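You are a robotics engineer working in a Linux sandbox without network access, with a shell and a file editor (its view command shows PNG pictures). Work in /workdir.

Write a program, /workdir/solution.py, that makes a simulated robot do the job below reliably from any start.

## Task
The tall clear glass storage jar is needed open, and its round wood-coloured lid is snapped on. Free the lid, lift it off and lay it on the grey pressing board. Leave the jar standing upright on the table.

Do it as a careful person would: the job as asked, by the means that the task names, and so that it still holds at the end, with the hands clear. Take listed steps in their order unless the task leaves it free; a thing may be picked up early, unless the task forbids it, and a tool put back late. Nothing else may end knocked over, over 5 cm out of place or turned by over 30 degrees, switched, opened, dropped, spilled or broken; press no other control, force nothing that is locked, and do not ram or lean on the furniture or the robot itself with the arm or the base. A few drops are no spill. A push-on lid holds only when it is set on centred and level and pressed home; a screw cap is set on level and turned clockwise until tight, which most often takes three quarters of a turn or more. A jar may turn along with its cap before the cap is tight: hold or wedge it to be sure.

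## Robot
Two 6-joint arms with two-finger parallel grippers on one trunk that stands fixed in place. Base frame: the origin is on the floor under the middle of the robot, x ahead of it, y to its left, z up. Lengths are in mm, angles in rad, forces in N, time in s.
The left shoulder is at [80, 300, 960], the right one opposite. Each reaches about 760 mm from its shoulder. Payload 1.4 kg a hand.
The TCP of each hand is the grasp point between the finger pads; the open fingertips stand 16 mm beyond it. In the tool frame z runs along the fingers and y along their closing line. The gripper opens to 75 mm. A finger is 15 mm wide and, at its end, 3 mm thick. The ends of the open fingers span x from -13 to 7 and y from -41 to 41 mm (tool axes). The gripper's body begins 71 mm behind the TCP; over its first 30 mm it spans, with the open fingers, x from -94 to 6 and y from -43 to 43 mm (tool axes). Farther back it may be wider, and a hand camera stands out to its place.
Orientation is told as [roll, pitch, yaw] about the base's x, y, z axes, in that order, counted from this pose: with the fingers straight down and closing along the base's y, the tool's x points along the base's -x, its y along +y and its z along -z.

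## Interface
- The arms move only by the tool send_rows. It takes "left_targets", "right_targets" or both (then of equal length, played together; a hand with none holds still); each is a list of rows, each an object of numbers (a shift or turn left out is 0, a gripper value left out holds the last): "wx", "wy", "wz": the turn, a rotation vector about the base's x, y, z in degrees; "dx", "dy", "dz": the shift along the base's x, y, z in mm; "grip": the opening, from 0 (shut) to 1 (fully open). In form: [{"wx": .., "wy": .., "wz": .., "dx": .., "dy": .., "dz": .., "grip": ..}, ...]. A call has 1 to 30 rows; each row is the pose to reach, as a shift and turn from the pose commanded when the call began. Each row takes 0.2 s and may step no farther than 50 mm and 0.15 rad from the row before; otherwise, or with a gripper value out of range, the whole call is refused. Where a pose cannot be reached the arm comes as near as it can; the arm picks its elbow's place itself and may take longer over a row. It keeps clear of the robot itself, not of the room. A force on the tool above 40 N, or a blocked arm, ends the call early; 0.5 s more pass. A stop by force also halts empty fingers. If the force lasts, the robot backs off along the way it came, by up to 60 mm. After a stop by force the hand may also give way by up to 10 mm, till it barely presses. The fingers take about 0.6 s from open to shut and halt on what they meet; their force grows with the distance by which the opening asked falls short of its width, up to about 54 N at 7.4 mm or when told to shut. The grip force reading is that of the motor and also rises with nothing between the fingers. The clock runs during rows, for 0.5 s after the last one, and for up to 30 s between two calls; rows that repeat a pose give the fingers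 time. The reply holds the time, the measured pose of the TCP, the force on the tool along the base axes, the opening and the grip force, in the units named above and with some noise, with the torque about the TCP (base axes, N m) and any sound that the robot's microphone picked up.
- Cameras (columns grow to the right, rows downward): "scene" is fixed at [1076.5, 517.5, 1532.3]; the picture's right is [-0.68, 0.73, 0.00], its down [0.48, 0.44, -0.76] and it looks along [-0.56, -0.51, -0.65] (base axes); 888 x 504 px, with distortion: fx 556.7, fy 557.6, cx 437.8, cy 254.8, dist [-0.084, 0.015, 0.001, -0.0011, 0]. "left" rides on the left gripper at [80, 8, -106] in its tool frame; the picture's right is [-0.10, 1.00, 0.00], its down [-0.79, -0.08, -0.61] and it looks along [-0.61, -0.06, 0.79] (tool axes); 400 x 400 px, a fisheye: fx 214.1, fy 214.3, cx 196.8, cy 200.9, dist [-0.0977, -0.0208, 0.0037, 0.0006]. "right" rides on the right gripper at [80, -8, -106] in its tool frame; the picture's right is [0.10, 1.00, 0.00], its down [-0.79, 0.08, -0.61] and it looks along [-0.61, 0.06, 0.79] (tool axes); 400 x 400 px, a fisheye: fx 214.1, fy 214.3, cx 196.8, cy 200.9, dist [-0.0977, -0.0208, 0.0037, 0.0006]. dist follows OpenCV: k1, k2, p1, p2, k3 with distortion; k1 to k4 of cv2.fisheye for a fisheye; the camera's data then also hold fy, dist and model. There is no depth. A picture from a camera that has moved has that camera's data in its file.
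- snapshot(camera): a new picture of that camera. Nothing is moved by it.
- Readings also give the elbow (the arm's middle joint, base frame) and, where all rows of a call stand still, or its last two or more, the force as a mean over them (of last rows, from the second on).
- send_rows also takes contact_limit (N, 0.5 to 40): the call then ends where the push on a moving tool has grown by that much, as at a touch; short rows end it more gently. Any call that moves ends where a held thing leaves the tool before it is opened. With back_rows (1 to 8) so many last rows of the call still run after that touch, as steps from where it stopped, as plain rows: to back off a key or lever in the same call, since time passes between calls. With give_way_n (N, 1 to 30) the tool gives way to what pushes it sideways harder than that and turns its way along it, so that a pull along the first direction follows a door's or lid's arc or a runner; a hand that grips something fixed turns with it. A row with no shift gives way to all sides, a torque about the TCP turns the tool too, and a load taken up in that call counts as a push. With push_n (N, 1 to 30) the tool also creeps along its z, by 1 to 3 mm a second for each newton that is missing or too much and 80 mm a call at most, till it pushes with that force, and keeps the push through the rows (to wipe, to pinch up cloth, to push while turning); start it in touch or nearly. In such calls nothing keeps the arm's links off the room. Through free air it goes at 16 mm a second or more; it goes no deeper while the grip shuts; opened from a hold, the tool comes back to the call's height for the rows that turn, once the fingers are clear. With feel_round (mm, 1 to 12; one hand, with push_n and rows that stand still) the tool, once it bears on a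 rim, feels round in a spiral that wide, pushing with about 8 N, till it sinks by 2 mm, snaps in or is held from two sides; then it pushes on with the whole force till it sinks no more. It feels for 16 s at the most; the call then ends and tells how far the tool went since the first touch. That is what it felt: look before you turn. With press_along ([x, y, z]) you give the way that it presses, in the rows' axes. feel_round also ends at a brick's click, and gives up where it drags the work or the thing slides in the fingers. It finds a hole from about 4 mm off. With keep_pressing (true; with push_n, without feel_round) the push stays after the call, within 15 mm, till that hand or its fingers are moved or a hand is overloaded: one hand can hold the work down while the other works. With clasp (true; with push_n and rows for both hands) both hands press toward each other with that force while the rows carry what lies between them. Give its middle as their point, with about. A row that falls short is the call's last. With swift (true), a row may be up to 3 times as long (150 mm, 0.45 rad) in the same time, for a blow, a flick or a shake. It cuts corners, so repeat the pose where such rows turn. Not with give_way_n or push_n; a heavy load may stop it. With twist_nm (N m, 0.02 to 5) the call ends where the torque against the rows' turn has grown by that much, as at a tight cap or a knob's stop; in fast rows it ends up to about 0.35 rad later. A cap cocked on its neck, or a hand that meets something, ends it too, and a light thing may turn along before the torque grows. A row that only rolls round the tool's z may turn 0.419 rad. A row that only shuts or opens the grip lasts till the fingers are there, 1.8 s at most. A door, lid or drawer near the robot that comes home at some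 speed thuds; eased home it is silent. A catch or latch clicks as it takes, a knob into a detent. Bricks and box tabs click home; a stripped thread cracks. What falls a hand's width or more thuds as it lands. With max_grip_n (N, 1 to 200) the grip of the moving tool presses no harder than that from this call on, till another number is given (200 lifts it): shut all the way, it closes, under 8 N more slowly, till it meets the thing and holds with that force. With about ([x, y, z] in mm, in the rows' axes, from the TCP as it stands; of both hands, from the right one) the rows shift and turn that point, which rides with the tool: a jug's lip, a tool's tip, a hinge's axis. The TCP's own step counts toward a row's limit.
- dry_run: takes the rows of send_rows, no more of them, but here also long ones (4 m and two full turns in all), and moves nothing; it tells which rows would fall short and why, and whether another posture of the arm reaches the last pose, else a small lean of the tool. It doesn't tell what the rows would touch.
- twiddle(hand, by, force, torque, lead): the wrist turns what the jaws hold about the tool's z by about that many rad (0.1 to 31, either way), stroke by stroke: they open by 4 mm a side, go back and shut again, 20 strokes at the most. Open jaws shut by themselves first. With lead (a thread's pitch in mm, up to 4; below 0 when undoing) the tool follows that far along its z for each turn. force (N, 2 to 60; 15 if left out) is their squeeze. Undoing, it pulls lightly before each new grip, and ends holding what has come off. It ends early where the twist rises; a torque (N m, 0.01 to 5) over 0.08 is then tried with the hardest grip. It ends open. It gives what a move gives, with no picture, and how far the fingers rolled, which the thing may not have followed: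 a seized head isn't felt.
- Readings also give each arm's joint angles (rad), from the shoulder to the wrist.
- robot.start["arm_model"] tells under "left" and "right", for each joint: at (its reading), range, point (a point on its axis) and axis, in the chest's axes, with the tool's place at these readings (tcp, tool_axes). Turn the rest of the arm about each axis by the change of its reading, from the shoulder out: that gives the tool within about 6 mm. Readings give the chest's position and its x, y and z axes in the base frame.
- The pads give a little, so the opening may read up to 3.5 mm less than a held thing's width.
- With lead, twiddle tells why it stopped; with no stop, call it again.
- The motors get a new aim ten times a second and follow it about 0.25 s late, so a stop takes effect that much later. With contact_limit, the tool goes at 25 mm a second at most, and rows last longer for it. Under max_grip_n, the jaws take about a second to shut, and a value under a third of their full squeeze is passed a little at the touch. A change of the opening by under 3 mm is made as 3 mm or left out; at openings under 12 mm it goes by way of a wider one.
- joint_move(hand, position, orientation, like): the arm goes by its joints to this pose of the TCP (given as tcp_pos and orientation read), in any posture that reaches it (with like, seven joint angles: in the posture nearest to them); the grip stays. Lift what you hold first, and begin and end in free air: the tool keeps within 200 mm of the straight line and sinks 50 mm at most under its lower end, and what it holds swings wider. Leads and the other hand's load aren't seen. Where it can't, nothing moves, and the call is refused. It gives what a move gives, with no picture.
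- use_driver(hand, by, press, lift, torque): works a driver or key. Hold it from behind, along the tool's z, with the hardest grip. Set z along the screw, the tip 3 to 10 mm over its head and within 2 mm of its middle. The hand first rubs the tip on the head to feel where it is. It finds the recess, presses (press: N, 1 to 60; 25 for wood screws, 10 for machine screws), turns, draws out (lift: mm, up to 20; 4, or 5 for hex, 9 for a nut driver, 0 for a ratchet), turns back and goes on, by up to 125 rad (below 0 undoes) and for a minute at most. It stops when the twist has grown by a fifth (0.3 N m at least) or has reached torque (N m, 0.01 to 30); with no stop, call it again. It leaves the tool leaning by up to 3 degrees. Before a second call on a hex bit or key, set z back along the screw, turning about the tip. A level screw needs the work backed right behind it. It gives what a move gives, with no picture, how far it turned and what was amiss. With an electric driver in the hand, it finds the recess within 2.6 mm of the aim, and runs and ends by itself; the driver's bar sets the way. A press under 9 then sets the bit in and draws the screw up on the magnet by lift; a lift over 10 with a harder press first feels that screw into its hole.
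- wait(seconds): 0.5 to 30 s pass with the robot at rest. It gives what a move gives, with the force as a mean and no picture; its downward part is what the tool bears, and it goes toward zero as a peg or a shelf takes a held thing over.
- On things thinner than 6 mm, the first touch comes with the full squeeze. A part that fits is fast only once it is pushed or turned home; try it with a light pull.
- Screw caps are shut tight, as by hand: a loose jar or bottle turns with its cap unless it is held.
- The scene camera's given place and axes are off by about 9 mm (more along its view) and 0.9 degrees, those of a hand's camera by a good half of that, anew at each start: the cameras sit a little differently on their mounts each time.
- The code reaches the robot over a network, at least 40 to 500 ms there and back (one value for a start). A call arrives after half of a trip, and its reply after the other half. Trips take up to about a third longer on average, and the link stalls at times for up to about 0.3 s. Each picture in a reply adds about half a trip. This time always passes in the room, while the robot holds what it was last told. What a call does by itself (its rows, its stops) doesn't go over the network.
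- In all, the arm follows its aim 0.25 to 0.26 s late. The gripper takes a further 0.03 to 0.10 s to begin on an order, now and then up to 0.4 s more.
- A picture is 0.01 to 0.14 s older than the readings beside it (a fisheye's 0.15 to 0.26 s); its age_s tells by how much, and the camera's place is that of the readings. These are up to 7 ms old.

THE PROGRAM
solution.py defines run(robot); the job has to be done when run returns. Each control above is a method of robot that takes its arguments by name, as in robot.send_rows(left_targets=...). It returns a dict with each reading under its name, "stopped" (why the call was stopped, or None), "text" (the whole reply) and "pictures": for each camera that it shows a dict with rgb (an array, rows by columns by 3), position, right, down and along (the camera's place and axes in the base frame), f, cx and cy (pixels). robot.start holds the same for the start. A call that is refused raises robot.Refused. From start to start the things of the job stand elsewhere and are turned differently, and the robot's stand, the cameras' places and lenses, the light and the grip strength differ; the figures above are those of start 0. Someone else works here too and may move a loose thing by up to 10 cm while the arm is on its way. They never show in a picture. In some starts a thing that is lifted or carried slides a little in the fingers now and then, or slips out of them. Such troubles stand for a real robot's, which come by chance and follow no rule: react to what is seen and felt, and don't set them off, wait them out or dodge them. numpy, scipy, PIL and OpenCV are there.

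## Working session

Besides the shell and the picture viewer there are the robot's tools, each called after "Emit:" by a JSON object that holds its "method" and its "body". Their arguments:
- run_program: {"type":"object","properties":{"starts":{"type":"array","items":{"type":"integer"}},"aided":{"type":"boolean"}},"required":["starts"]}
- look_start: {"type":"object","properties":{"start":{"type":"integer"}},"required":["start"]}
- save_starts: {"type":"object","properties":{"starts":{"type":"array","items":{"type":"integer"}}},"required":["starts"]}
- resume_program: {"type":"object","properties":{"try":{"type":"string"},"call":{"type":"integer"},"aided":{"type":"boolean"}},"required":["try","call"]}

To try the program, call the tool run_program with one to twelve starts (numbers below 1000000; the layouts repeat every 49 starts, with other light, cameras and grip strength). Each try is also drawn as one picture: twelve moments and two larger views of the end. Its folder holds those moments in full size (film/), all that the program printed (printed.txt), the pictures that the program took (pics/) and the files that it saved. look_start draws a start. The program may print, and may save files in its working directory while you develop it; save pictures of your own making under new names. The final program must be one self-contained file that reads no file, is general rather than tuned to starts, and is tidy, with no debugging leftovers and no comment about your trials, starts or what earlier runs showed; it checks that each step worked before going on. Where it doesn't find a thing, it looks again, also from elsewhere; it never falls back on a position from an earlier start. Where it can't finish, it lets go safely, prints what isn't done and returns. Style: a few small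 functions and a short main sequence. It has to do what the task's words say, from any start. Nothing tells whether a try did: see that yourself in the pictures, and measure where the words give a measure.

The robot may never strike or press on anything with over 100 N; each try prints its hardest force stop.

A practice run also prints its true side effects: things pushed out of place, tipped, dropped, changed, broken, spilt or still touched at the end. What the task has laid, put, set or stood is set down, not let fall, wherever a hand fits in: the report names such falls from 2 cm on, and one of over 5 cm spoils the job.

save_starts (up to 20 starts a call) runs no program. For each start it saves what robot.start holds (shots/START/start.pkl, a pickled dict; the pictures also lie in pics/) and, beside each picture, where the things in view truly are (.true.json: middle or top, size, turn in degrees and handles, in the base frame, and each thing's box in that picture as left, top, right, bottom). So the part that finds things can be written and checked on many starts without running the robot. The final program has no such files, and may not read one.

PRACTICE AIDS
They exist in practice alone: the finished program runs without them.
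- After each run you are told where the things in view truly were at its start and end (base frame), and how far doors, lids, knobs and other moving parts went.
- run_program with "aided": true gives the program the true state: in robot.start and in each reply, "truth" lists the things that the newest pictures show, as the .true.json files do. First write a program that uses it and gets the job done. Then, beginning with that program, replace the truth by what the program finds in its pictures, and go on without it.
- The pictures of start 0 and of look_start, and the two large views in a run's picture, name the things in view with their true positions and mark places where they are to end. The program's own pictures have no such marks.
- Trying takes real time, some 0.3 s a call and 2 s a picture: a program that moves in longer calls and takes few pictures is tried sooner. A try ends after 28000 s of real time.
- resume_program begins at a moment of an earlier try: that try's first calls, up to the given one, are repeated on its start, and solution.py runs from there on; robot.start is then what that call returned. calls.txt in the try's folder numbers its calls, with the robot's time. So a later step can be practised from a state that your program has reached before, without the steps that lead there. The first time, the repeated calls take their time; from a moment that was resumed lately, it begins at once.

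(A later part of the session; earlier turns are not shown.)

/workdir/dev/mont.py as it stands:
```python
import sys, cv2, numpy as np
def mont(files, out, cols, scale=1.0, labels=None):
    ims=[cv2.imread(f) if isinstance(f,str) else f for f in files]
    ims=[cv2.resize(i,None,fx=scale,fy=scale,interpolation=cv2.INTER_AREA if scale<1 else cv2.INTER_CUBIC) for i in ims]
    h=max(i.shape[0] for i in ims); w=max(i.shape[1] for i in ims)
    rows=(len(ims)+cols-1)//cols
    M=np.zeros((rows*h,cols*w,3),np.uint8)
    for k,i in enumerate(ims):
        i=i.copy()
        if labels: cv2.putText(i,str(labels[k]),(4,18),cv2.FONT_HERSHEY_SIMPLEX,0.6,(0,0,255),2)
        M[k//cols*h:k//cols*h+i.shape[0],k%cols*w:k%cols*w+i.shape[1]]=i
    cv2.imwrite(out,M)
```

View /workdir/dev/m1.png

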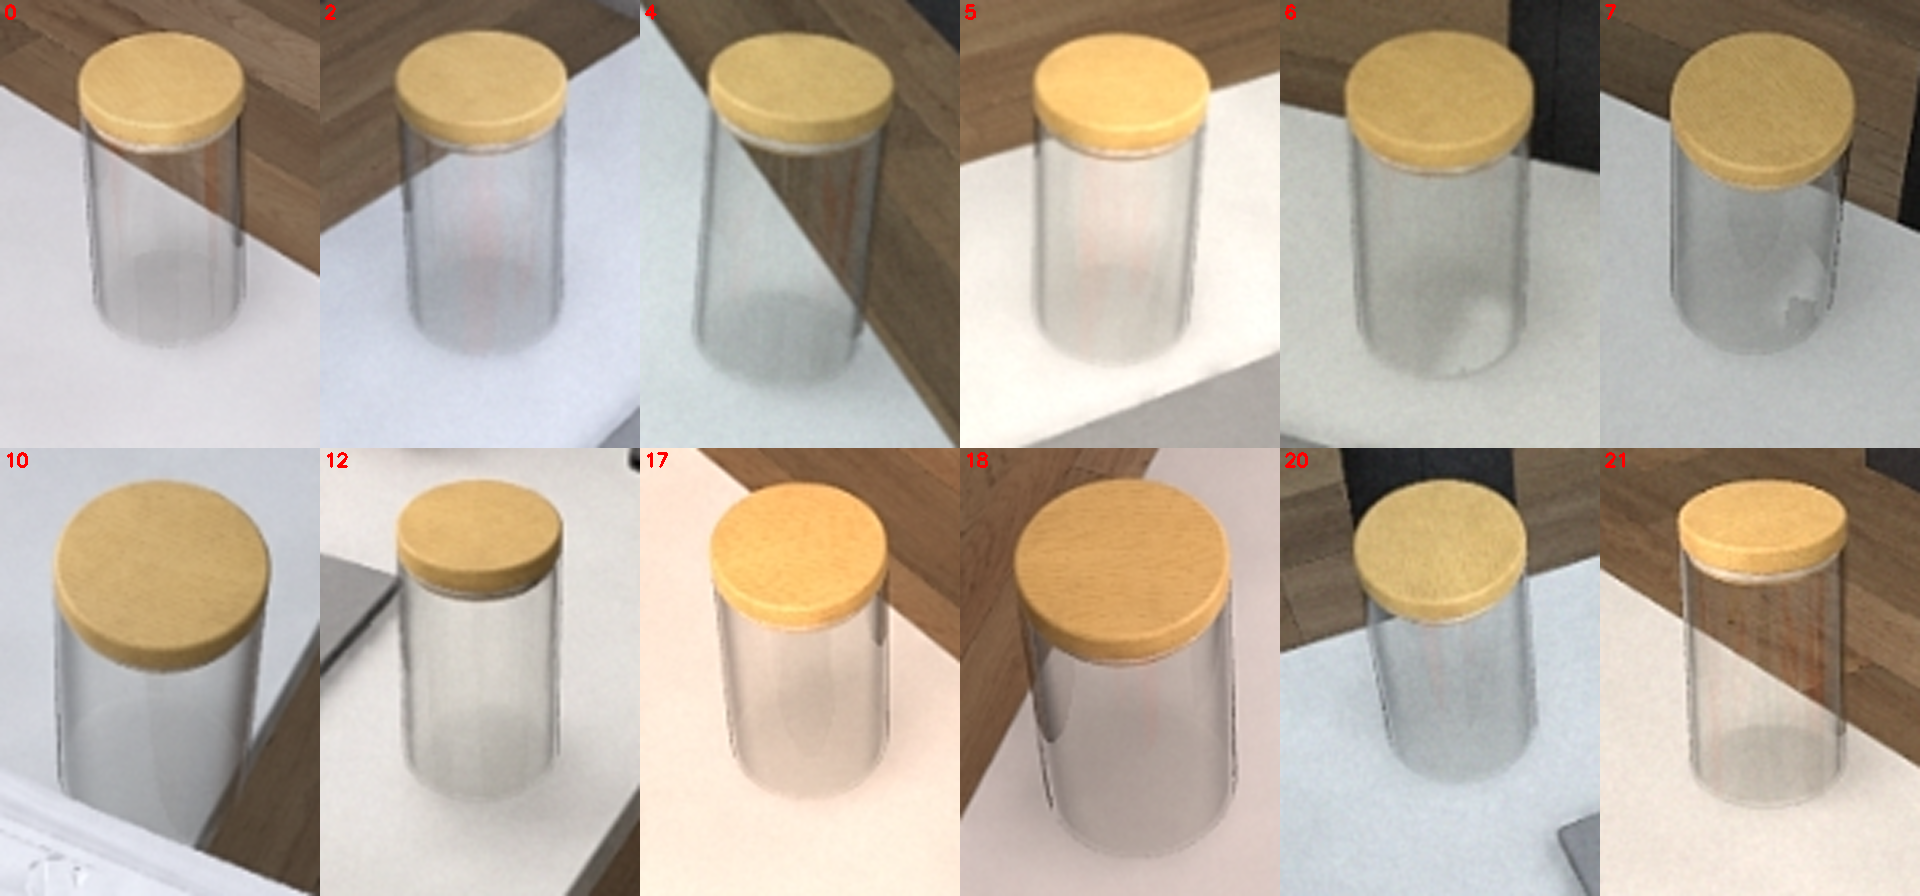

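```bash
cd /workdir; python3 -c "
import json,pickle,numpy as np
for i in range(49):
    t=json.load(open(f'shots/{i}/pics/000_scene.true.json'))['things']
    d=pickle.load(open(f'shots/{i}/start.pkl','rb'))
    g=lambda n:[x for x in t if x['name']==n]
    j=g('glass storage jar')[0]; b=g('pressing board'); l=g('lid')[0]
    b=b[0] if b else {}
    print(i,j['centre'],j['size'],l['foot_top_z'],b.get('top'),b.get('yaw'),'L',d['left_tcp_pos'],'R',d['right_tcp_pos'],'cam',d['pictures']['scene']['position'],d['chest position'], np.round(d['left_orientation'],1), np.round(d['right_orientation'],1))
"
python3 -c "
import sys; sys.path.insert(0,'dev')
from mont import mont
mont([f'shots/{i}/pics/000_scene.png' for i in range(20,49)],'dev/m0.png',5,0.45,list(range(20,49)))
"
```

```text
0 [469.0, -134.0, 832.0] [100.0, 100.0, 164.0] [904.0, 930.0] [803.0, 134.0, 761.0] 82.0 L [306.0, 298.2, 1025.8] R [316.5, -235.0, 1025.2] cam [1076.5  517.5 1532.3] [-0.1, -0.1, 959.9] [-0. -0. -0.] [ 0. -0.  0.]
1 [421.0, -18.0, 832.0] [100.0, 100.0, 164.0] [904.0, 930.0] [777.0, 113.0, 761.0] -89.0 L [247.3, 114.6, 1025.6] R [299.2, -154.9, 1028.4] cam [1204.9  -95.8 1541.5] [-0.1, 0.1, 960.0] [-0.  0. -0.] [ 0. -0.  0.]
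2 [469.0, 110.0, 832.0] [100.0, 100.0, 164.0] [904.0, 930.0] [754.0, 145.0, 761.0] -86.0 L [316.9, 235.3, 1025.8] R [397.1, -299.8, 884.5] cam [1036.3 -476.5 1455. ] [0.0, -0.1, 960.2] [-0. -0. -0.] [-0.  0.  0.]
3 [517.0, 28.0, 832.0] [100.0, 100.0, 164.0] [904.0, 930.0] [792.0, 94.0, 761.0] -84.0 L [300.8, 142.6, 1026.0] R [248.9, -110.9, 1025.9] cam [1383.3 -115.9 1901.7] [0.0, -0.1, 959.8] [-0. -0. -0.] [ 0. -0. -0.]
4 [392.0, 7.0, 832.0] [100.0, 100.0, 164.0] [904.0, 930.0] [760.0, 160.0, 761.0] -90.0 L [300.4, 142.4, 1025.5] R [295.6, -152.4, 1025.2] cam [ 769.6  830.4 1401.3] [0.0, 0.1, 960.0] [-0.  0. -0.] [-0.  0.  0.]
5 [575.0, 111.0, 832.0] [100.0, 100.0, 164.0] [904.0, 930.0] [810.0, 160.0, 761.0] -90.0 L [314.9, 241.0, 1025.1] R [262.4, -78.3, 1025.4] cam [1225.2 -273.3 1420.1] [0.2, -0.1, 959.9] [-0. -0.  0.] [-0. -0.  0.]
6 [441.0, 7.0, 832.0] [100.0, 100.0, 164.0] [904.0, 930.0] [710.0, 110.0, 761.0] -90.0 L [251.7, 108.1, 1025.4] R [259.6, -80.5, 1025.5] cam [1158.2  256.5 1533.2] [0.1, 0.2, 960.1] [ 0. -0. -0.] [0. 0. 0.]
7 [424.0, -30.0, 832.0] [100.0, 100.0, 164.0] [904.0, 930.0] [740.0, 100.0, 761.0] 100.0 L [256.4, 90.9, 1024.8] R [257.4, -93.3, 1025.6] cam [1043.   267.6 1703.9] [-0.0, -0.0, 959.8] [ 0.  0. -0.] [ 0. -0.  0.]
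8 [460.0, 24.0, 832.0] [100.0, 100.0, 164.0] [904.0, 930.0] [761.0, 180.0, 761.0] 70.0 L [248.1, 111.3, 1025.5] R [253.1, -103.5, 1025.7] cam [1249.4  -39.4 1547.3] [0.1, 0.1, 959.9] [-0.  0. -0.] [ 0. -0.  0.]
9 [526.0, -25.0, 832.0] [100.0, 100.0, 164.0] [904.0, 930.0] [767.0, 134.0, 761.0] 90.0 L [246.1, 115.6, 1025.3] R [250.4, -111.8, 1026.0] cam [1172.1 -176.4 1514.6] [-0.0, 0.1, 960.1] [-0.  0. -0.] [ 0. -0.  0.]
10 [371.0, -51.0, 832.0] [100.0, 100.0, 164.0] [904.0, 930.0] [754.0, 125.0, 761.0] -95.0 L [304.9, 299.8, 1024.7] R [291.6, -160.5, 1025.4] cam [ 130.9  484.3 1675.4] [0.1, 0.1, 960.0] [ 0.  0. -0.] [0. 0. 0.]
11 [462.0, -39.0, 832.0] [100.0, 100.0, 164.0] [904.0, 930.0] [801.0, 92.0, 761.0] -90.0 L [247.8, 109.7, 1025.6] R [246.5, -115.1, 1025.5] cam [1235.1  -96.5 1540.6] [0.2, 0.0, 960.1] [-0.  0. -0.] [0. 0. 0.]
12 [485.0, 51.0, 832.0] [100.0, 100.0, 164.0] [904.0, 930.0] [766.0, 104.0, 761.0] -89.0 L [250.8, 110.6, 1024.9] R [262.5, -77.9, 1025.2] cam [   8.1  967.1 1618.9] [0.2, 0.2, 959.9] [ 0. -0.  0.] [-0. -0.  0.]
13 [477.0, -92.0, 832.0] [100.0, 100.0, 164.0] [904.0, 930.0] [751.0, 194.0, 761.0] -93.0 L [252.5, 103.4, 1025.2] R [301.0, -147.5, 1025.5] cam [1206.1  -33.4 1519.2] [0.0, 0.0, 960.0] [-0.  0.  0.] [ 0. -0.  0.]
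14 [437.0, -43.0, 832.0] [100.0, 100.0, 164.0] [904.0, 930.0] [688.0, 103.0, 761.0] -95.0 L [247.3, 113.4, 1025.2] R [249.8, -112.2, 1025.1] cam [1200.6  229.9 1478.6] [-0.1, -0.1, 960.0] [ 0.  0. -0.] [-0. -0.  0.]
15 [351.0, -100.0, 832.0] [100.0, 100.0, 164.0] [904.0, 930.0] [669.0, 70.0, 761.0] 174.0 L [306.0, 299.9, 1024.4] R [274.4, -188.8, 1025.0] cam [1231.7   91.9 1452.1] [0.0, -0.0, 960.0] [ 0. -0. -0.] [ 0.  0. -0.]
16 [396.0, 78.0, 832.0] [100.0, 100.0, 164.0] [904.0, 930.0] [749.0, 153.0, 761.0] 0.0 L [316.1, 231.9, 1025.6] R [397.8, -299.8, 884.4] cam [1316.5  -10.5 1377.8] [-0.0, -0.1, 960.1] [-0.  0. -0.] [-0. -0.  0.]
17 [448.0, -139.0, 832.0] [100.0, 100.0, 164.0] [904.0, 930.0] [663.0, 176.0, 761.0] 175.0 L [262.6, 78.2, 1025.5] R [286.6, -174.2, 1024.8] cam [ 880.7  410.8 1653.2] [-0.0, -0.1, 960.0] [ 0. -0. -0.] [-0. -0.  0.]
18 [362.0, 67.0, 832.0] [100.0, 100.0, 164.0] [904.0, 930.0] [679.0, 202.0, 761.0] 179.0 L [282.8, 180.4, 1025.1] R [396.7, -299.7, 884.2] cam [ 637.6 -498.3 1633.9] [-0.1, 0.1, 960.1] [-0. -0. -0.] [-0.  0.  0.]
19 [379.0, 66.0, 832.0] [100.0, 100.0, 164.0] [904.0, 930.0] [689.0, 192.0, 761.0] 81.0 L [286.1, 172.9, 1025.5] R [257.8, -88.0, 1025.5] cam [1220.2  158.4 1472.7] [-0.1, 0.1, 959.9] [ 0. -0. -0.] [0. 0. 0.]
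20 [490.0, -116.0, 832.0] [100.0, 100.0, 164.0] [904.0, 930.0] [740.0, 104.0, 761.0] -88.0 L [265.6, 65.4, 1024.4] R [309.6, -242.3, 1025.0] cam [1085.6 -259.2 1552.1] [-0.2, -0.1, 960.1] [-0. -0. -0.] [ 0.  0. -0.]
21 [458.0, -180.0, 832.0] [100.0, 100.0, 164.0] [904.0, 930.0] [800.0, 71.0, 761.0] 83.0 L [305.9, 299.9, 1024.9] R [274.4, -188.6, 1025.1] cam [1084.5  638.7 1396.3] [0.0, 0.0, 960.0] [ 0. -0. -0.] [ 0.  0. -0.]
22 [507.0, 46.0, 832.0] [100.0, 100.0, 164.0] [904.0, 930.0] [760.0, 160.0, 761.0] -90.0 L [288.9, 165.3, 1025.5] R [259.2, -81.9, 1026.0] cam [1303.6  150.1 1408.4] [0.1, -0.0, 960.0] [-0.  0. -0.] [0. 0. 0.]
23 [568.0, -51.0, 832.0] [100.0, 100.0, 164.0] [904.0, 930.0] [816.0, 86.0, 761.0] -90.0 L [257.8, 87.5, 1025.6] R [248.6, -111.5, 1025.9] cam [1178.2  519.6 1465.8] [-0.0, -0.1, 959.8] [-0.  0. -0.] [ 0. -0.  0.]
24 [525.0, 58.0, 832.0] [100.0, 100.0, 164.0] [904.0, 930.0] [810.0, 110.0, 761.0] -90.0 L [280.9, 175.1, 1025.2] R [262.2, -75.6, 1025.4] cam [1177.6 -393.3 1405.8] [0.1, -0.1, 960.1] [-0.  0. -0.] [ 0. -0.  0.]
25 [421.0, 15.0, 832.0] [100.0, 100.0, 164.0] [904.0, 930.0] [729.0, 142.0, 761.0] -85.0 L [287.2, 170.3, 1026.2] R [254.4, -101.3, 1025.8] cam [1192.9  116.1 1545.4] [-0.0, 0.2, 960.0] [-0. -0. -0.] [ 0. -0.  0.]
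26 [388.0, -94.0, 832.0] [100.0, 100.0, 164.0] [904.0, 930.0] [677.0, 105.0, 761.0] 76.0 L [261.6, 81.9, 1025.8] R [273.6, -191.5, 1025.2] cam [1114.9  -74.4 1585.3] [-0.1, -0.0, 960.0] [ 0. -0. -0.] [ 0. -0. -0.]
27 [498.0, 81.0, 832.0] [100.0, 100.0, 164.0] [904.0, 930.0] [760.0, 160.0, 761.0] -90.0 L [288.4, 169.7, 1025.3] R [393.7, -300.9, 884.6] cam [ 440.1 -551.7 1521.1] [-0.0, 0.3, 960.1] [ 0. -0.  0.] [0. 0. 0.]
28 [433.0, 2.0, 832.0] [100.0, 100.0, 164.0] [904.0, 930.0] [728.0, 81.0, 761.0] 82.0 L [254.9, 91.1, 1025.4] R [290.1, -163.3, 1025.3] cam [1306.4  205.4 1383.9] [-0.0, 0.1, 959.9] [ 0.  0. -0.] [0. 0. 0.]
29 [488.0, -101.0, 832.0] [100.0, 100.0, 164.0] [904.0, 930.0] [723.0, 141.0, 761.0] 180.0 L [257.4, 88.7, 1025.5] R [302.7, -146.3, 1025.3] cam [1300.6   33.  1370.5] [0.1, -0.1, 960.0] [-0.  0. -0.] [ 0. -0.  0.]
30 [456.0, -155.0, 832.0] [100.0, 100.0, 164.0] [904.0, 930.0] [646.0, 147.0, 761.0] -4.0 L [307.8, 299.6, 1027.0] R [311.2, -241.7, 1025.4] cam [ 966.3  490.4 1482.8] [0.1, 0.0, 959.9] [ 0. -0. -0.] [ 0. -0.  0.]
31 [511.0, -45.0, 832.0] [100.0, 100.0, 164.0] [904.0, 930.0] [760.0, 160.0, 761.0] -90.0 L [248.6, 115.1, 1024.8] R [255.4, -97.9, 1025.3] cam [1134.9 -332.2 1417.6] [-0.1, -0.1, 960.0] [ 0. -0. -0.] [-0. -0.  0.]
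32 [435.0, -14.0, 832.0] [100.0, 100.0, 164.0] [904.0, 930.0] [728.0, 180.0, 761.0] -79.0 L [296.0, 156.6, 1025.3] R [257.0, -94.3, 1025.6] cam [1250.3  110.5 1499.9] [-0.2, -0.1, 960.1] [ 0. -0. -0.] [ 0. -0.  0.]
33 [483.0, -1.0, 832.0] [100.0, 100.0, 164.0] [904.0, 930.0] [710.0, 110.0, 761.0] -90.0 L [253.0, 99.5, 1024.8] R [300.2, -144.9, 1025.6] cam [1200.7  180.7 1473.5] [0.1, 0.1, 959.9] [0. 0. 0.] [0. 0. 0.]
34 [456.0, -91.0, 832.0] [100.0, 100.0, 164.0] [904.0, 930.0] [710.0, 110.0, 761.0] -90.0 L [258.2, 91.3, 1025.5] R [272.4, -192.4, 1024.9] cam [1168.9  -61.6 1497.8] [0.0, 0.1, 960.1] [ 0. -0. -0.] [ 0.  0. -0.]
35 [429.0, 137.0, 832.0] [100.0, 100.0, 164.0] [904.0, 930.0] [762.0, 137.0, 761.0] 8.0 L [293.3, 264.8, 1025.3] R [397.7, -303.2, 884.2] cam [ 888.9 -394.8 1680.1] [-0.0, -0.0, 960.0] [ 0. -0.  0.] [-0. -0.  0.]
36 [363.0, -37.0, 832.0] [100.0, 100.0, 164.0] [904.0, 930.0] [704.0, 100.0, 761.0] 89.0 L [255.5, 98.3, 1025.3] R [288.3, -163.7, 1025.1] cam [1176.6  152.1 1504.5] [-0.0, -0.1, 960.1] [ 0. -0. -0.] [0. 0. 0.]
37 [460.0, -156.0, 832.0] [100.0, 100.0, 164.0] [904.0, 930.0] [744.0, 96.0, 761.0] 82.0 L [265.0, 69.3, 1024.8] R [297.9, -256.9, 1025.0] cam [1224.1  279.4 1454.6] [0.0, 0.0, 960.1] [-0. -0. -0.] [ 0.  0. -0.]
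38 [476.0, -19.0, 832.0] [100.0, 100.0, 164.0] [904.0, 930.0] [760.0, 160.0, 761.0] -90.0 L [296.2, 154.5, 1025.5] R [251.7, -104.2, 1024.8] cam [ 602.2 -459.1 1592.7] [0.1, -0.1, 960.0] [ 0. -0. -0.] [-0.  0.  0.]
39 [520.0, 30.0, 832.0] [100.0, 100.0, 164.0] [904.0, 930.0] [760.0, 210.0, 761.0] -90.0 L [251.3, 110.0, 1025.0] R [261.0, -82.0, 1025.3] cam [1081.  -355.8 1407.2] [0.0, 0.0, 960.0] [ 0. -0. -0.] [ 0. -0.  0.]
40 [341.0, -120.0, 832.0] [100.0, 100.0, 164.0] [904.0, 930.0] [678.0, 58.0, 761.0] -98.0 L [305.3, 300.7, 1024.9] R [286.2, -175.3, 1025.6] cam [ 773.1  676.3 1554. ] [-0.1, -0.0, 959.9] [-0.  0. -0.] [ 0. -0.  0.]
41 [395.0, -59.0, 832.0] [100.0, 100.0, 164.0] [904.0, 930.0] [730.0, 202.0, 761.0] -96.0 L [249.3, 114.2, 1025.1] R [295.8, -152.3, 1025.2] cam [1077.3  238.4 1641. ] [0.0, -0.1, 960.1] [ 0. -0. -0.] [0. 0. 0.]
42 [433.0, -78.0, 832.0] [100.0, 100.0, 164.0] [904.0, 930.0] [715.0, 35.0, 761.0] -95.0 L [306.0, 300.3, 1025.0] R [275.0, -187.7, 1024.9] cam [ 683.4  569.1 1676.1] [-0.1, 0.0, 960.1] [ 0. -0. -0.] [0. 0. 0.]
43 [427.0, -10.0, 832.0] [100.0, 100.0, 164.0] [904.0, 930.0] [670.0, 88.0, 761.0] -95.0 L [301.3, 142.8, 1025.8] R [250.0, -111.1, 1025.3] cam [1227.4  253.2 1413.7] [0.1, -0.0, 960.1] [-0.  0.  0.] [ 0. -0.  0.]
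44 [465.0, -83.0, 832.0] [100.0, 100.0, 164.0] [904.0, 930.0] [750.0, 136.0, 761.0] 91.0 L [254.8, 100.4, 1025.3] R [290.5, -161.9, 1025.7] cam [1059.4  400.1 1579. ] [-0.1, -0.1, 959.8] [-0. -0. -0.] [0. 0. 0.]
45 [430.0, -100.0, 832.0] [100.0, 100.0, 164.0] [904.0, 930.0] [751.0, 130.0, 761.0] -99.0 L [305.7, 300.4, 1024.0] R [292.0, -158.2, 1024.9] cam [1320.8  207.7 1395.4] [0.1, 0.0, 960.2] [ 0.  0. -0.] [0. 0. 0.]
46 [547.0, -122.0, 832.0] [100.0, 100.0, 164.0] [904.0, 930.0] [760.0, 160.0, 761.0] -90.0 L [259.8, 78.8, 1025.5] R [285.5, -174.0, 1025.3] cam [1145.3  101.  1575.3] [0.0, 0.1, 960.1] [-0.  0. -0.] [-0. -0.  0.]
47 [401.0, -41.0, 832.0] [100.0, 100.0, 164.0] [904.0, 930.0] [770.0, 218.0, 761.0] 87.0 L [293.8, 158.2, 1025.4] R [254.2, -102.4, 1025.0] cam [1147.3  276.6 1616.7] [0.0, 0.2, 959.9] [-0.  0.  0.] [-0. -0.  0.]
48 [450.0, 69.0, 832.0] [100.0, 100.0, 164.0] [904.0, 930.0] [781.0, 189.0, 761.0] -177.0 L [278.5, 186.2, 1024.6] R [259.6, -86.7, 1025.0] cam [1226.7  269.4 1542.4] [-0.0, -0.0, 959.9] [ 0. -0.  0.] [-0. -0.  0.]
```

View /workdir/dev/m0.png

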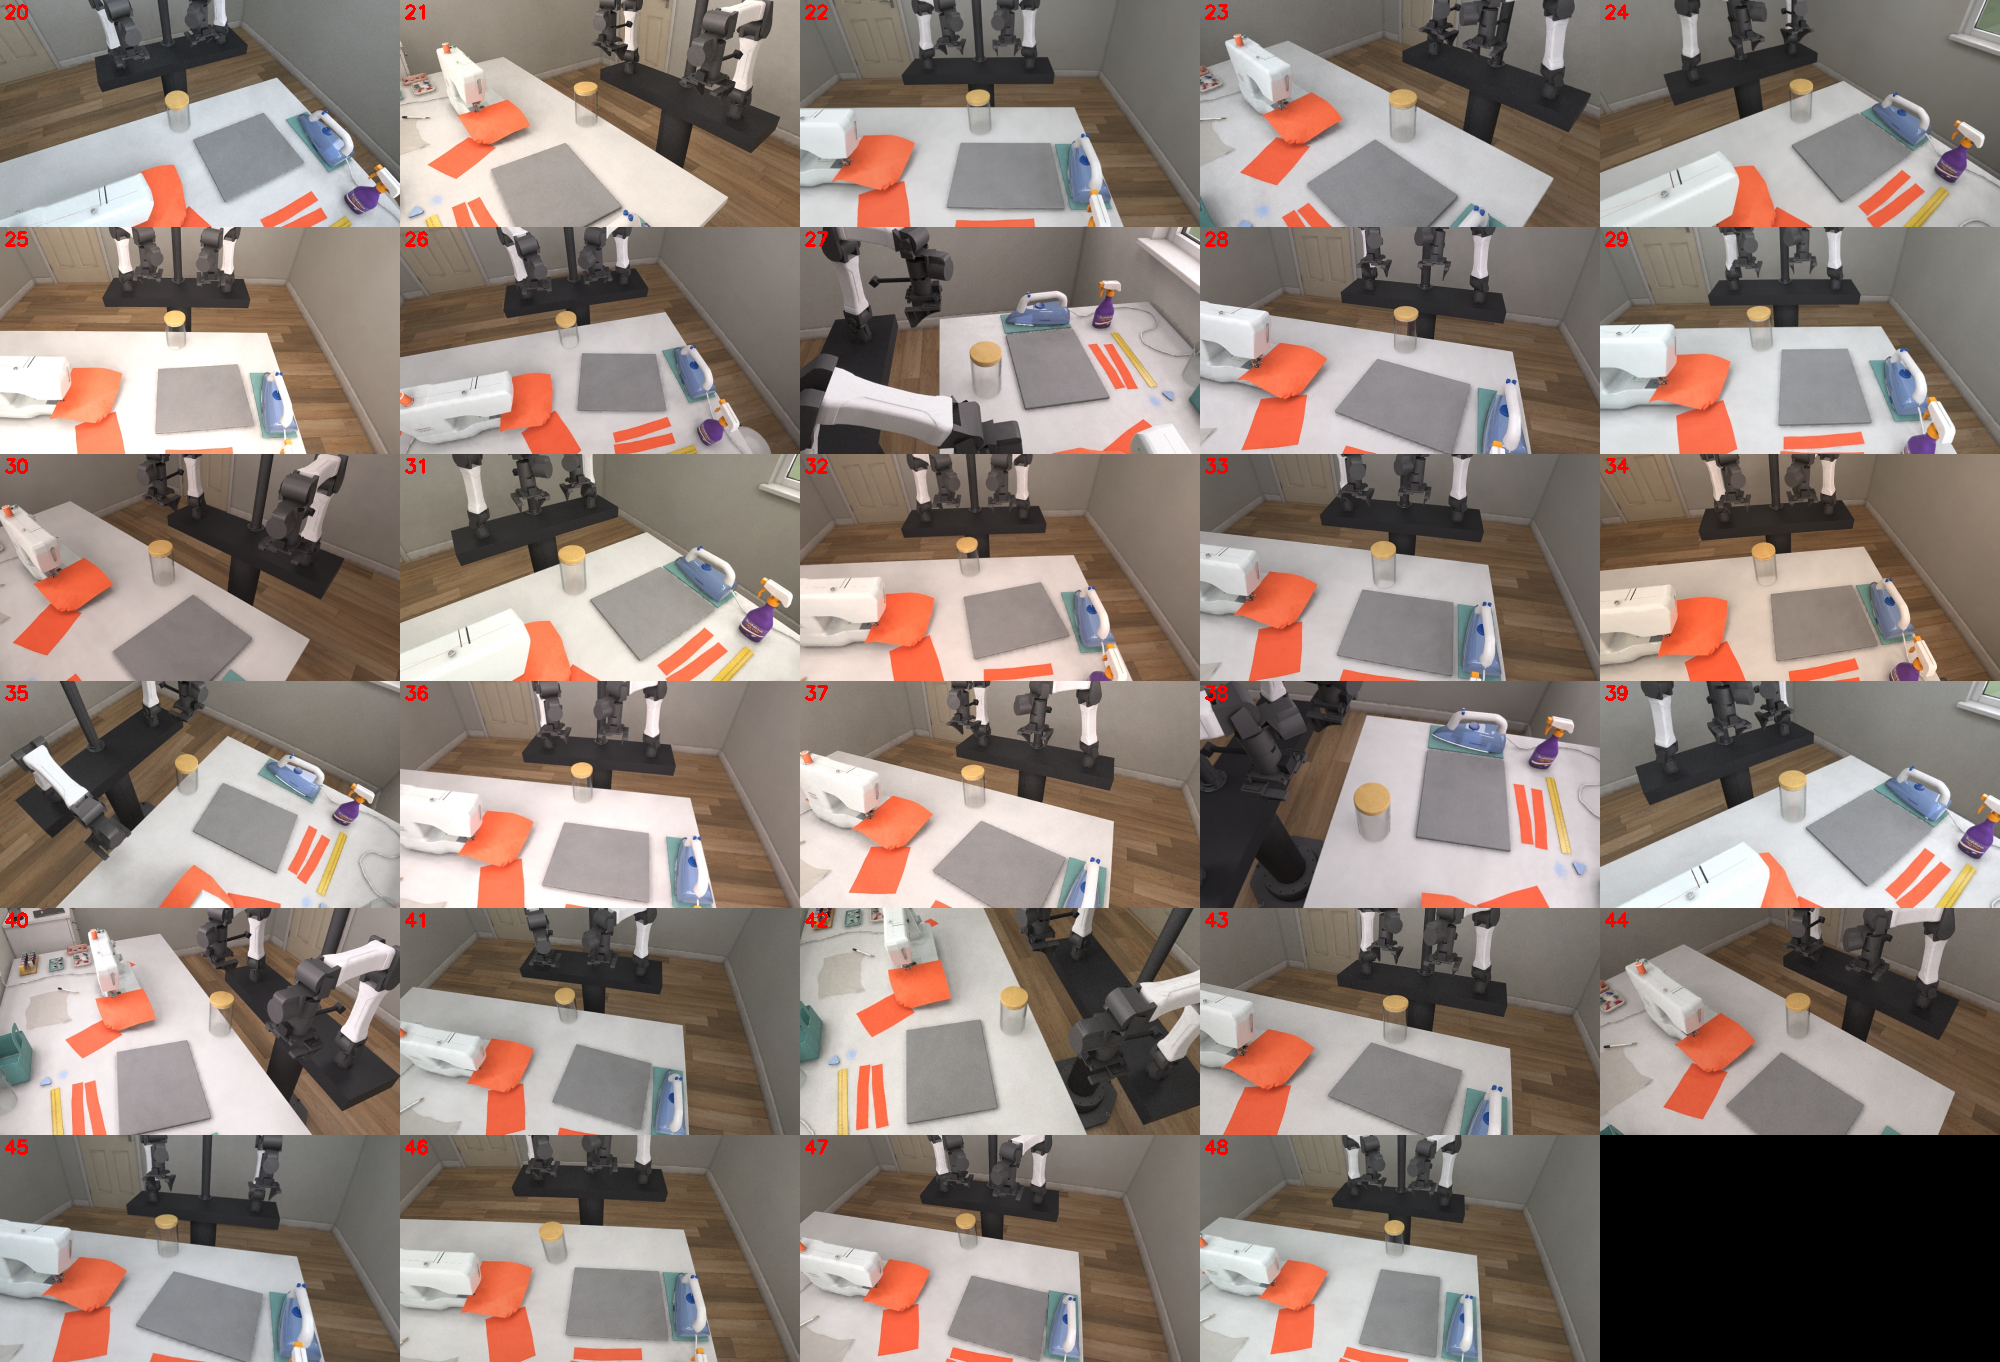

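```bash
cd /workdir; cat > dev/kin.py <<'E'
import pickle, numpy as np
from scipy.spatial.transform import Rotation as Rot
from scipy.optimize import least_squares
S=pickle.load(open('/workdir/shots/0/start.pkl','rb'))
R0=np.diag([-1.,1,-1])
class Arm:
    def __init__(s,side,start=S):
        m=start['arm_model'][side]; s.m=m
        s.idx=[0,1,3,4,5,6]
        s.at=np.array(m['at'])[s.idx]; s.ax=np.array(m['axis'])[s.idx]; s.ax/=np.linalg.norm(s.ax,axis=1)[:,None]
        s.pt=np.array(m['point'])[s.idx]+[0,0,960]
        s.rng=np.array(m['range'])[s.idx]
        s.tcp=np.array(m['tcp'])+[0,0,960]; s.R=np.array(m['tool_axes']).T
    def fk(s,q,full=False):
        R=np.eye(3); t=np.zeros(3); pts=[];axs=[]
        for a,p,d in zip(s.ax,s.pt,q-s.at):
            pts.append(R@p+t); axs.append(R@a)
            r=Rot.from_rotvec(a*d).as_matrix()
            t=t+R@(p-r@p); R=R@r
        if full: return R@s.tcp+t,R@s.R,np.array(pts),np.array(axs)
        return R@s.tcp+t,R@s.R
    def jac(s,q):
        p,R,pts,axs=s.fk(q,True)
        return np.vstack([np.cross(axs,p-pts).T,axs.T])
    def ik(s,p,R,q0=None):
        q=s.at.copy() if q0 is None else q0.copy()
        for i in range(100):
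            P,Q,pts,axs=s.fk(q,True)
            e=np.r_[p-P,200*Rot.from_matrix(R@Q.T).as_rotvec()]
            if np.linalg.norm(e)<0.3: break
            J=np.vstack([np.cross(axs,P-pts).T,200*axs.T])
            d=np.linalg.solve(J.T@J+100*np.eye(6),J.T@e)
            d*=min(1,0.3/np.abs(d).max())
            q=np.clip(q+d,s.rng[:,0],s.rng[:,1])
        return q,np.linalg.norm(e)
def frame(az,pitch,flip=False):
    """fingers point along azimuth az (deg), pitched down by pitch (deg); closing line level; tool x down/back"""
    a=np.radians(az);b=np.radians(pitch)
    z=np.array([np.cos(a)*np.cos(b),np.sin(a)*np.cos(b),-np.sin(b)])
    y=np.array([-np.sin(a),np.cos(a),0])
    if flip:y=-y
    return np.column_stack([np.cross(y,z),y,z])
E
cat > dev/reach.py <<'E'
import sys; sys.path.insert(0,'/workdir/dev')
from kin import *
np.set_printoptions(precision=2,suppress=True,linewidth=150)
L=Arm('left');Rr=Arm('right')
print(frame(0,90))
for flip in (False,True):
  for pitch in (0,20,45,70,90):
    print('flip',flip,'pitch',pitch)
    for jar in [(341,-120),(362,67),(458,-180),(450,0),(429,137),(575,111),(568,-51),(547,-122)]:
        row=[]
        for az in (0,-30,-60,-75,-90,-105,-120):
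            R=frame(az,pitch,flip)
            p=np.array([jar[0],jar[1],922.])-45*np.array([np.cos(np.radians(az)),np.sin(np.radians(az)),0])
            best=None
            for q0 in (L.at, np.array([.5,.5,1.5,0,1.5,0]),np.array([.5,.5,1.5,0,1.5,1.5]),np.array([.5,.5,1.5,0,1.5,-1.5])):
                q,e=L.ik(p,R,q0)
                if e<1:
                    best=np.min(np.minimum(q-L.rng[:,0],L.rng[:,1]-q));break
            row.append('  -- ' if best is None else '%5.2f'%best)
        print('  ',jar,' '.join(row))
E
python3 dev/reach.py
```

```text
[[-1. -0.  0.]
 [ 0.  1.  0.]
 [-0.  0. -1.]]
flip False pitch 0
   (341, -120)  0.13  0.18  0.10  0.14  0.23  0.27   -- 
   (362, 67)  0.00   --    --    --   0.04   --    -- 
   (458, -180)  0.34  0.43  0.39  0.45  0.56  0.25   -- 
   (450, 0)  0.22  0.07  0.13  0.22  0.19   --    -- 
   (429, 137)   --    --   0.03  0.10   --    --    -- 
   (575, 111)  0.24  0.21  0.37  0.19   --    --    -- 
   (568, -51)  0.50  0.37  0.44  0.54  0.23   --    -- 
   (547, -122)  0.54  0.45  0.48  0.58  0.37  0.09   -- 
flip False pitch 20
   (341, -120)  0.38  0.80  0.66  0.73  0.73  0.47  0.32
   (362, 67)  0.52  0.22  0.31  0.51  0.35  0.17   -- 
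   (458, -180)  0.50  1.07  1.08  0.98  0.68  0.44   -- 
   (450, 0)  0.65  0.62  0.71  0.65  0.41  0.31   -- 
   (429, 137)  0.40  0.28  0.56  0.37  0.31   --    -- 
   (575, 111)  0.93  0.87  0.64  0.41  0.10   --    -- 
   (568, -51)  0.77  1.05  0.96  0.66  0.43   --    -- 
   (547, -122)  0.66  1.13  1.10  0.79  0.53   --    -- 
flip False pitch 45
   (341, -120)  0.67  1.12  1.13  1.19  1.02  0.85  0.46
   (362, 67)  0.86  0.65  0.72  0.86  0.80  0.51  0.18
   (458, -180)   --   1.04  1.12  0.99  0.70   --    -- 
   (450, 0)  0.97  1.07  1.15  0.97  0.78  0.38   -- 
   (429, 137)  0.81  0.72  0.92  0.82  0.53  0.18   -- 
   (575, 111)  1.22  1.29  0.95  0.60   --    --    -- 
   (568, -51)  0.85  1.16  1.01  0.72   --    --    -- 
   (547, -122)   --   1.03  0.95  0.61   --    --    -- 
flip False pitch 70
   (341, -120)  0.28  0.54  0.62  0.58  0.50  0.36  0.18
   (362, 67)  0.68  0.79  0.75  0.68  0.58  0.46  0.33
   (458, -180)   --    --    --    --    --    --    -- 
   (450, 0)  0.51  0.65  0.60  0.51  0.37  0.19   -- 
   (429, 137)  0.73  0.78  0.67  0.57  0.44  0.30  0.16
   (575, 111)  0.42  0.46  0.23   --    --    --    -- 
   (568, -51)   --    --    --    --    --    --    -- 
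   (547, -122)   --    --    --    --    --    --    -- 
flip False pitch 90
   (341, -120)   --    --    --    --    --    --    -- 
   (362, 67)  0.35  0.35  0.35  0.35  0.35  0.35  0.35
   (458, -180)   --    --    --    --    --    --    -- 
   (450, 0)   --    --    --    --    --    --    -- 
   (429, 137)  0.31  0.31  0.31  0.31  0.31  0.31  0.31
   (575, 111)   --    --    --    --    --    --    -- 
   (568, -51)   --    --    --    --    --    --    -- 
   (547, -122)   --    --    --    --    --    --    -- 
flip True pitch 0
   (341, -120)   --    --    --    --    --    --    -- 
   (362, 67)   --    --    --    --    --    --    -- 
   (458, -180)   --    --    --    --    --    --    -- 
   (450, 0)   --    --    --    --    --    --    -- 
   (429, 137)   --    --    --    --    --    --    -- 
   (575, 111)   --    --    --    --    --    --    -- 
   (568, -51)   --    --    --    --    --    --    -- 
   (547, -122)   --    --    --    --    --    --    -- 
flip True pitch 20
   (341, -120)  0.07   --    --    --    --    --   0.31
   (362, 67)   --    --    --    --   0.32  0.36   -- 
   (458, -180)   --    --    --    --    --    --    -- 
   (450, 0)   --    --    --    --    --   0.32   -- 
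   (429, 137)   --    --    --   0.16  0.34   --    -- 
   (575, 111)   --    --    --    --   0.12   --    -- 
   (568, -51)   --    --    --    --    --    --    -- 
   (547, -122)   --    --    --    --    --    --    -- 
flip True pitch 45
   (341, -120)  0.20   --    --    --    --   0.01  0.40
   (362, 67)   --    --    --    --   0.31  0.54  0.20
   (458, -180)   --    --    --    --    --   0.05   -- 
   (450, 0)   --    --    --    --   0.12  0.44   -- 
   (429, 137)   --    --    --   0.23  0.57  0.20   -- 
   (575, 111)   --    --    --   0.12  0.11   --    -- 
   (568, -51)   --    --    --    --   0.08   --    -- 
   (547, -122)   --    --    --    --    --    --    -- 
flip True pitch 70
   (341, -120)  0.15   --    --    --    --   0.00  0.30
   (362, 67)   --    --    --    --   0.18  0.48  0.33
   (458, -180)   --    --    --    --    --    --    -- 
   (450, 0)   --    --    --    --   0.08  0.30   -- 
   (429, 137)   --    --    --   0.13  0.43  0.31  0.11
   (575, 111)   --    --    --   0.10   --    --    -- 
   (568, -51)   --    --    --    --    --    --    -- 
   (547, -122)   --    --    --    --    --    --    -- 
flip True pitch 90
   (341, -120)  0.06   --    --    --    --    --   0.08
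   (362, 67)   --    --    --    --   0.04  0.33  0.35
   (458, -180)   --    --    --    --    --    --    -- 
   (450, 0)   --    --    --    --    --   0.12   -- 
   (429, 137)   --    --    --   0.01  0.29  0.32  0.26
   (575, 111)   --    --    --    --    --    --    -- 
   (568, -51)   --    --    --    --    --    --    -- 
   (547, -122)   --    --    --    --    --    --    -- 
```

```bash
cd /workdir; cat > dev/lib.py <<'E'
import numpy as np, cv2, pickle, time
from scipy.spatial.transform import Rotation as Rot
np.set_printoptions(precision=1,suppress=True,linewidth=170)
R0=np.diag([-1.,1,-1])
def frame(az,pitch,roll=0):
    a=np.radians(az);b=np.radians(pitch)
    z=np.array([np.cos(a)*np.cos(b),np.sin(a)*np.cos(b),-np.sin(b)])
    y=np.array([-np.sin(a),np.cos(a),0])
    return np.column_stack([np.cross(y,z),y,z])@Rot.from_euler('z',roll,degrees=True).as_matrix()
def hd(az): return np.array([np.cos(np.radians(az)),np.sin(np.radians(az)),0])
UP=np.array([0,0,1.])
class Bot:
    def __init__(s,robot):
        s.r=robot; s.last=robot.start; s.truth={}; s.log=[]; s.take(robot.start)
        s.cmd={h:s.pose(h) for h in ('left','right')}
    def take(s,rep):
        s.last=rep
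        for t in rep.get('truth') or []:
            s.truth[t['name']]=t
        s.log.append({k:v for k,v in rep.items()})
        return rep
    def pose(s,h):
        return np.array(s.last[h+'_tcp_pos'],float), Rot.from_euler('xyz',s.last[h+'_orientation']).as_matrix()@R0
    def show(s,tag=''):
        r=s.last
        print('##',tag,'t',r.get('clock'),'stopped:',r.get('stopped'),[ (k,r[k]) for k in r if 'sound' in k])
        for h in ('left','right'):
            p,R=s.pose(h)
            print('   ',h[0],p,'cmd-p',s.cmd[h][0]-p,'dR',np.degrees(Rot.from_matrix(s.cmd[h][1]@R.T).as_rotvec()),'F',r[h+'_force'],'T',r[h+'_ft_torque'],'w',r[h+'_gripper_width'],'gf',r[h+'_finger_force'])
        if r.get('truth'):
            print('   ',[(t['name'][:5],t['centre'],t['tilt'],t['foot_top_z']) for t in r['truth'] if t['name'] in('lid','glass storage jar')])
    def move(s,goals,step=40,turn=0.12,n=None,hold=0,**kw):
        """goals: hand -> (p,R,grip) ; None keeps"""
        d={}
        for h,g in goals.items():
            p,R=s.cmd[h]
            gp=p if g[0] is None else np.array(g[0],float); gR=R if g[1] is None else g[1]
            d[h]=(gp-p,Rot.from_matrix(gR@R.T).as_rotvec(),g[2] if len(g)>2 else None)
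        N=n or max(1,*[int(np.ceil(max(np.linalg.norm(a)/step,np.linalg.norm(b)/turn))) for a,b,_ in d.values()])
        done=0
        while done<N:
            k=min(N-done,30-hold); args={}
            for h,(a,b,g) in d.items():
                rows=[]
                for i in list(range(1,k+1))+[k]*hold:
                    x=a*i/N; w=np.degrees(b*i/N)
                    row=dict(dx=x[0],dy=x[1],dz=x[2],wx=w[0],wy=w[1],wz=w[2])
                    if g is not None: row['grip']=g
                    rows.append({q:float(v) for q,v in row.items()})
                args[h+'_targets']=rows
            rep=s.take(s.r.send_rows(**args,**kw))
            for h,(a,b,g) in d.items():
                p,R=s.cmd[h]
                s.cmd[h]=(p+a*k/N,Rot.from_rotvec(b*k/N).as_matrix()@R)
            done+=k
            if rep['stopped']:
                for h in d: s.cmd[h]=s.pose(h)
                break
        return rep
    def snap(s,cam):
        return s.take(s.r.snapshot(camera=cam))['pictures'][cam]
    def save(s): pickle.dump(s.log,open('log.pkl','wb'))
E
cat > dev/e1.py <<'E'
def run(robot):
    b=Bot(robot); b.show('start')
    print(robot.start.keys())
    J=np.array(b.truth['lid']['centre']); J[2]=0
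    b.move({'left':(J+[0,150,1020],frame(-70,40)),'right':(J+[0,-150,1020],frame(70,40))}); b.show('above')
    print(b.last['text']); print(b.last.keys(), b.last['pictures'].keys())
    for c in ('left','right','scene'): b.snap(c)
    print(b.last['text']); print(b.last.keys())
    b.move({'left':(J-90*hd(-75)+[0,0,925],frame(-75,20)),'right':(J-90*hd(75)+[0,0,880],frame(75,20))}); b.show('beside')
    for c in ('left','right','scene'): b.snap(c)
    b.move({'left':(J-60*hd(-75)+[0,0,925],frame(-75,20)),'right':(J-60*hd(75)+[0,0,880],frame(75,20))}); b.show('near')
    for c in ('left','right','scene'): b.snap(c)
    b.save()
E
cat dev/lib.py dev/e1.py > solution.py
```

```text
(no output)
```

Emit:
{"method": "run_program", "body": {"starts": [6], "aided": true}}

```text
start 6: the program ran to its end; ended at 9 s after 12 calls; force stops 0; side effects: none; picture: runs/004_start6/film.png
truly, at the start (base frame, mm): glass storage jar middle [441.0, 7.0, 832.0], turned 56.0 degrees; pressing board top [710.0, 110.0, 761.0], turned -90.0 degrees; lid middle [441.0, 7.0, 917.0], turned 56.0 degrees
truly, at the end (base frame, mm): glass storage jar middle [441.0, 7.0, 832.0], turned 56.0 degrees; pressing board top [710.0, 110.0, 761.0], turned -90.0 degrees; lid middle [441.0, 7.0, 917.0], turned 56.0 degrees; pressing board middle [710.0, 110.0, 756.0], turned -90.0 degrees; upper basket panel middle [714.0, -356.0, 822.0], its own corners [[596.0, -259.0, 789.0], [602.0, -463.0, 833.0], [835.0, -455.0, 839.0], [807.0, -308.0, 762.0]], 89% lying open; lower basket panel middle [714.0, -357.0, 821.0], its own corners [[596.0, -260.0, 789.0], [602.0, -464.0, 832.0], [835.0, -456.0, 837.0], [803.0, -314.0, 770.0]], 89% lying open; iron heat dial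 middle [725.0, 385.0, 835.0], turned to 0.0 degrees (shut 0.0, open 270.0)
truly, parts that move: iron heat dial turns from 0 (shut) to 270 (open) degrees: 0 at the start, 0 to 0 on the way, 0 at the end
2 0.6 0.3] dR [-0.4 -0.1 -0.2] F [-6.6, -0.9, -2.9] T [0.06, -0.02, 0.08] w 75.0 gf 0.1
    r [ 437.9 -143.7 1020.4] cmd-p [ 3.1  0.7 -0.4] dR [ 0.3 -0.2  0.2] F [-7.2, 0.5, -3.4] T [-0.12, 0.04, -0.11] w 75.0 gf 0.1
    [('glass', [441.0, 7.0, 832.0], 0, [750.0, 914.0]), ('lid', [441.0, 7.0, 917.0], 0, [904.0, 930.0])]
clock: 3.3
left_tcp_pos: [438.8, 156.4, 1019.7]
left_orientation: [0.002, -0.866, -1.22]
left_force: [-6.6, -0.9, -2.9]
left_ft_torque: [0.06, -0.02, 0.08]
left_gripper_width: 75.0
left_finger_force: 0.1
left_joint angles: [0.148, 0.154, 0.0, 1.639, 0.836, 0.84, -0.871]
left_elbow: [120.1, 291.1, 1221.2]
right_tcp_pos: [437.9, -143.7, 1020.4]
right_orientation: [0.002, -0.867, 1.217]
right_force: [-7.2, 0.5, -3.4]
right_ft_torque: [-0.12, 0.04, -0.11]
right_gripper_width: 75.0
right_finger_force: 0.1
right_joint angles: [0.185, 0.15, 0.0, 1.644, 0.805, 0.855, -0.827]
right_elbow: [118.1, -289.0, 1220.9]
left joints allow a turn about the tool's z of: [1.047, -2.967]
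right joints allow a turn about the tool's z of: [2.967, -1.222]
chest position: [0.1, 0.2, 960.1]
chest axes: [[1.0, 0.0, 0.0], [0.0, 1.0, 0.0], [0.0, 0.0, 1.0]]
dict_keys(['stopped', 'text', 'clock', 'left_tcp_pos', 'left_orientation', 'left_force', 'left_ft_torque', 'left_gripper_width', 'left_finger_force', 'left_joint angles', 'left_elbow', 'right_tcp_pos', 'right_orientation', 'right_force', 'right_ft_torque', 'right_gripper_width', 'right_finger_force', 'right_joint angles', 'right_elbow', "left joints allow a turn about the tool's z of", "right joints allow a turn about the tool's z of", 'chest position', 'chest axes', 'truth', 'pictures']) dict_keys([])
taken
dict_keys(['stopped', 'text', 'taken', 'truth', 'pictures'])
## beside t 6.0 stopped: None []
    l [421.1  96.8 931.6] cmd-p [-3.4 -2.9 -6.6] dR [-0.2  0.9 -0.3] F [0.0, 0.5, 3.1] T [0.09, 0.07, 0.04] w 75.0 gf 0.1
    r [419.3 -81.4 886.1] cmd-p [-1.6  1.5 -6.1] dR [0.  1.  0.3] F [1.1, -0.7, 2.3] T [-0.11, 0.0, -0.08] w 75.0 gf 0.1
    [('glass', [441.0, 7.0, 832.0], 0, [750.0, 914.0]), ('lid', [441.0, 7.0, 917.0], 0, [904.0, 930.0])]
## near t 8.1 stopped: None []
    l [420.9  68.5 924.3] cmd-p [ 4.6 -3.5  0.7] dR [-0.2 -0.6  0.3] F [-5.6, 3.0, 1.4] T [0.0, 0.07, -0.11] w 75.0 gf 0.2
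    r [420.2 -53.1 881.4] cmd-p [ 5.3  2.1 -1.4] dR [-0.1 -0.3 -0.5] F [-5.9, -1.8, 2.9] T [0.01, -0.01, 0.08] w 75.0 gf 0.1
    [('glass', [441.0, 7.0, 832.0], 0, [750.0, 914.0]), ('lid', [441.0, 7.0, 917.0], 0, [904.0, 930.0])]
```

```bash
cd /workdir; ls -R runs/004_start6 | head -60; cat runs/004_start6/calls.txt; python3 -c "
import sys,glob; sys.path.insert(0,'dev')
from mont import mont
f=sorted(glob.glob('runs/004_start6/pics/*left.png'))[-3:]+sorted(glob.glob('runs/004_start6/pics/*right.png'))[-3:]
mont(f,'dev/m1.png',3,1.6,[x[-14:] for x in f])
"
```

```text
runs/004_start6:
calls.txt
film
film.png
log.pkl
pics
printed.txt
solution.py

runs/004_start6/film:
00_0s.png
01_0s.png
02_4s.png
03_4s.png
04_4s.png
05_7s.png
06_7s.png
07_9s.png
08_9s.png
09_9s.png
10_9s.png
11_9s.png

runs/004_start6/pics:
000_left.json
000_left.png
000_right.json
000_right.png
000_scene.json
000_scene.png
002_left.json
002_left.png
003_right.json
003_right.png
004_scene.json
004_scene.png
006_left.json
006_left.png
007_right.json
007_right.png
008_scene.json
008_scene.png
010_left.json
010_left.png
011_right.json
011_right.png
012_scene.json
012_scene.png
1 3.3 s send_rows
2 3.5 s snapshot
3 3.9 s snapshot
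4 4.3 s snapshot
5 6.0 s send_rows
6 6.2 s snapshot
7 6.6 s snapshot
8 7.0 s snapshot
9 8.1 s send_rows
10 8.3 s snapshot
11 8.7 s snapshot
12 9.1 s snapshot
```

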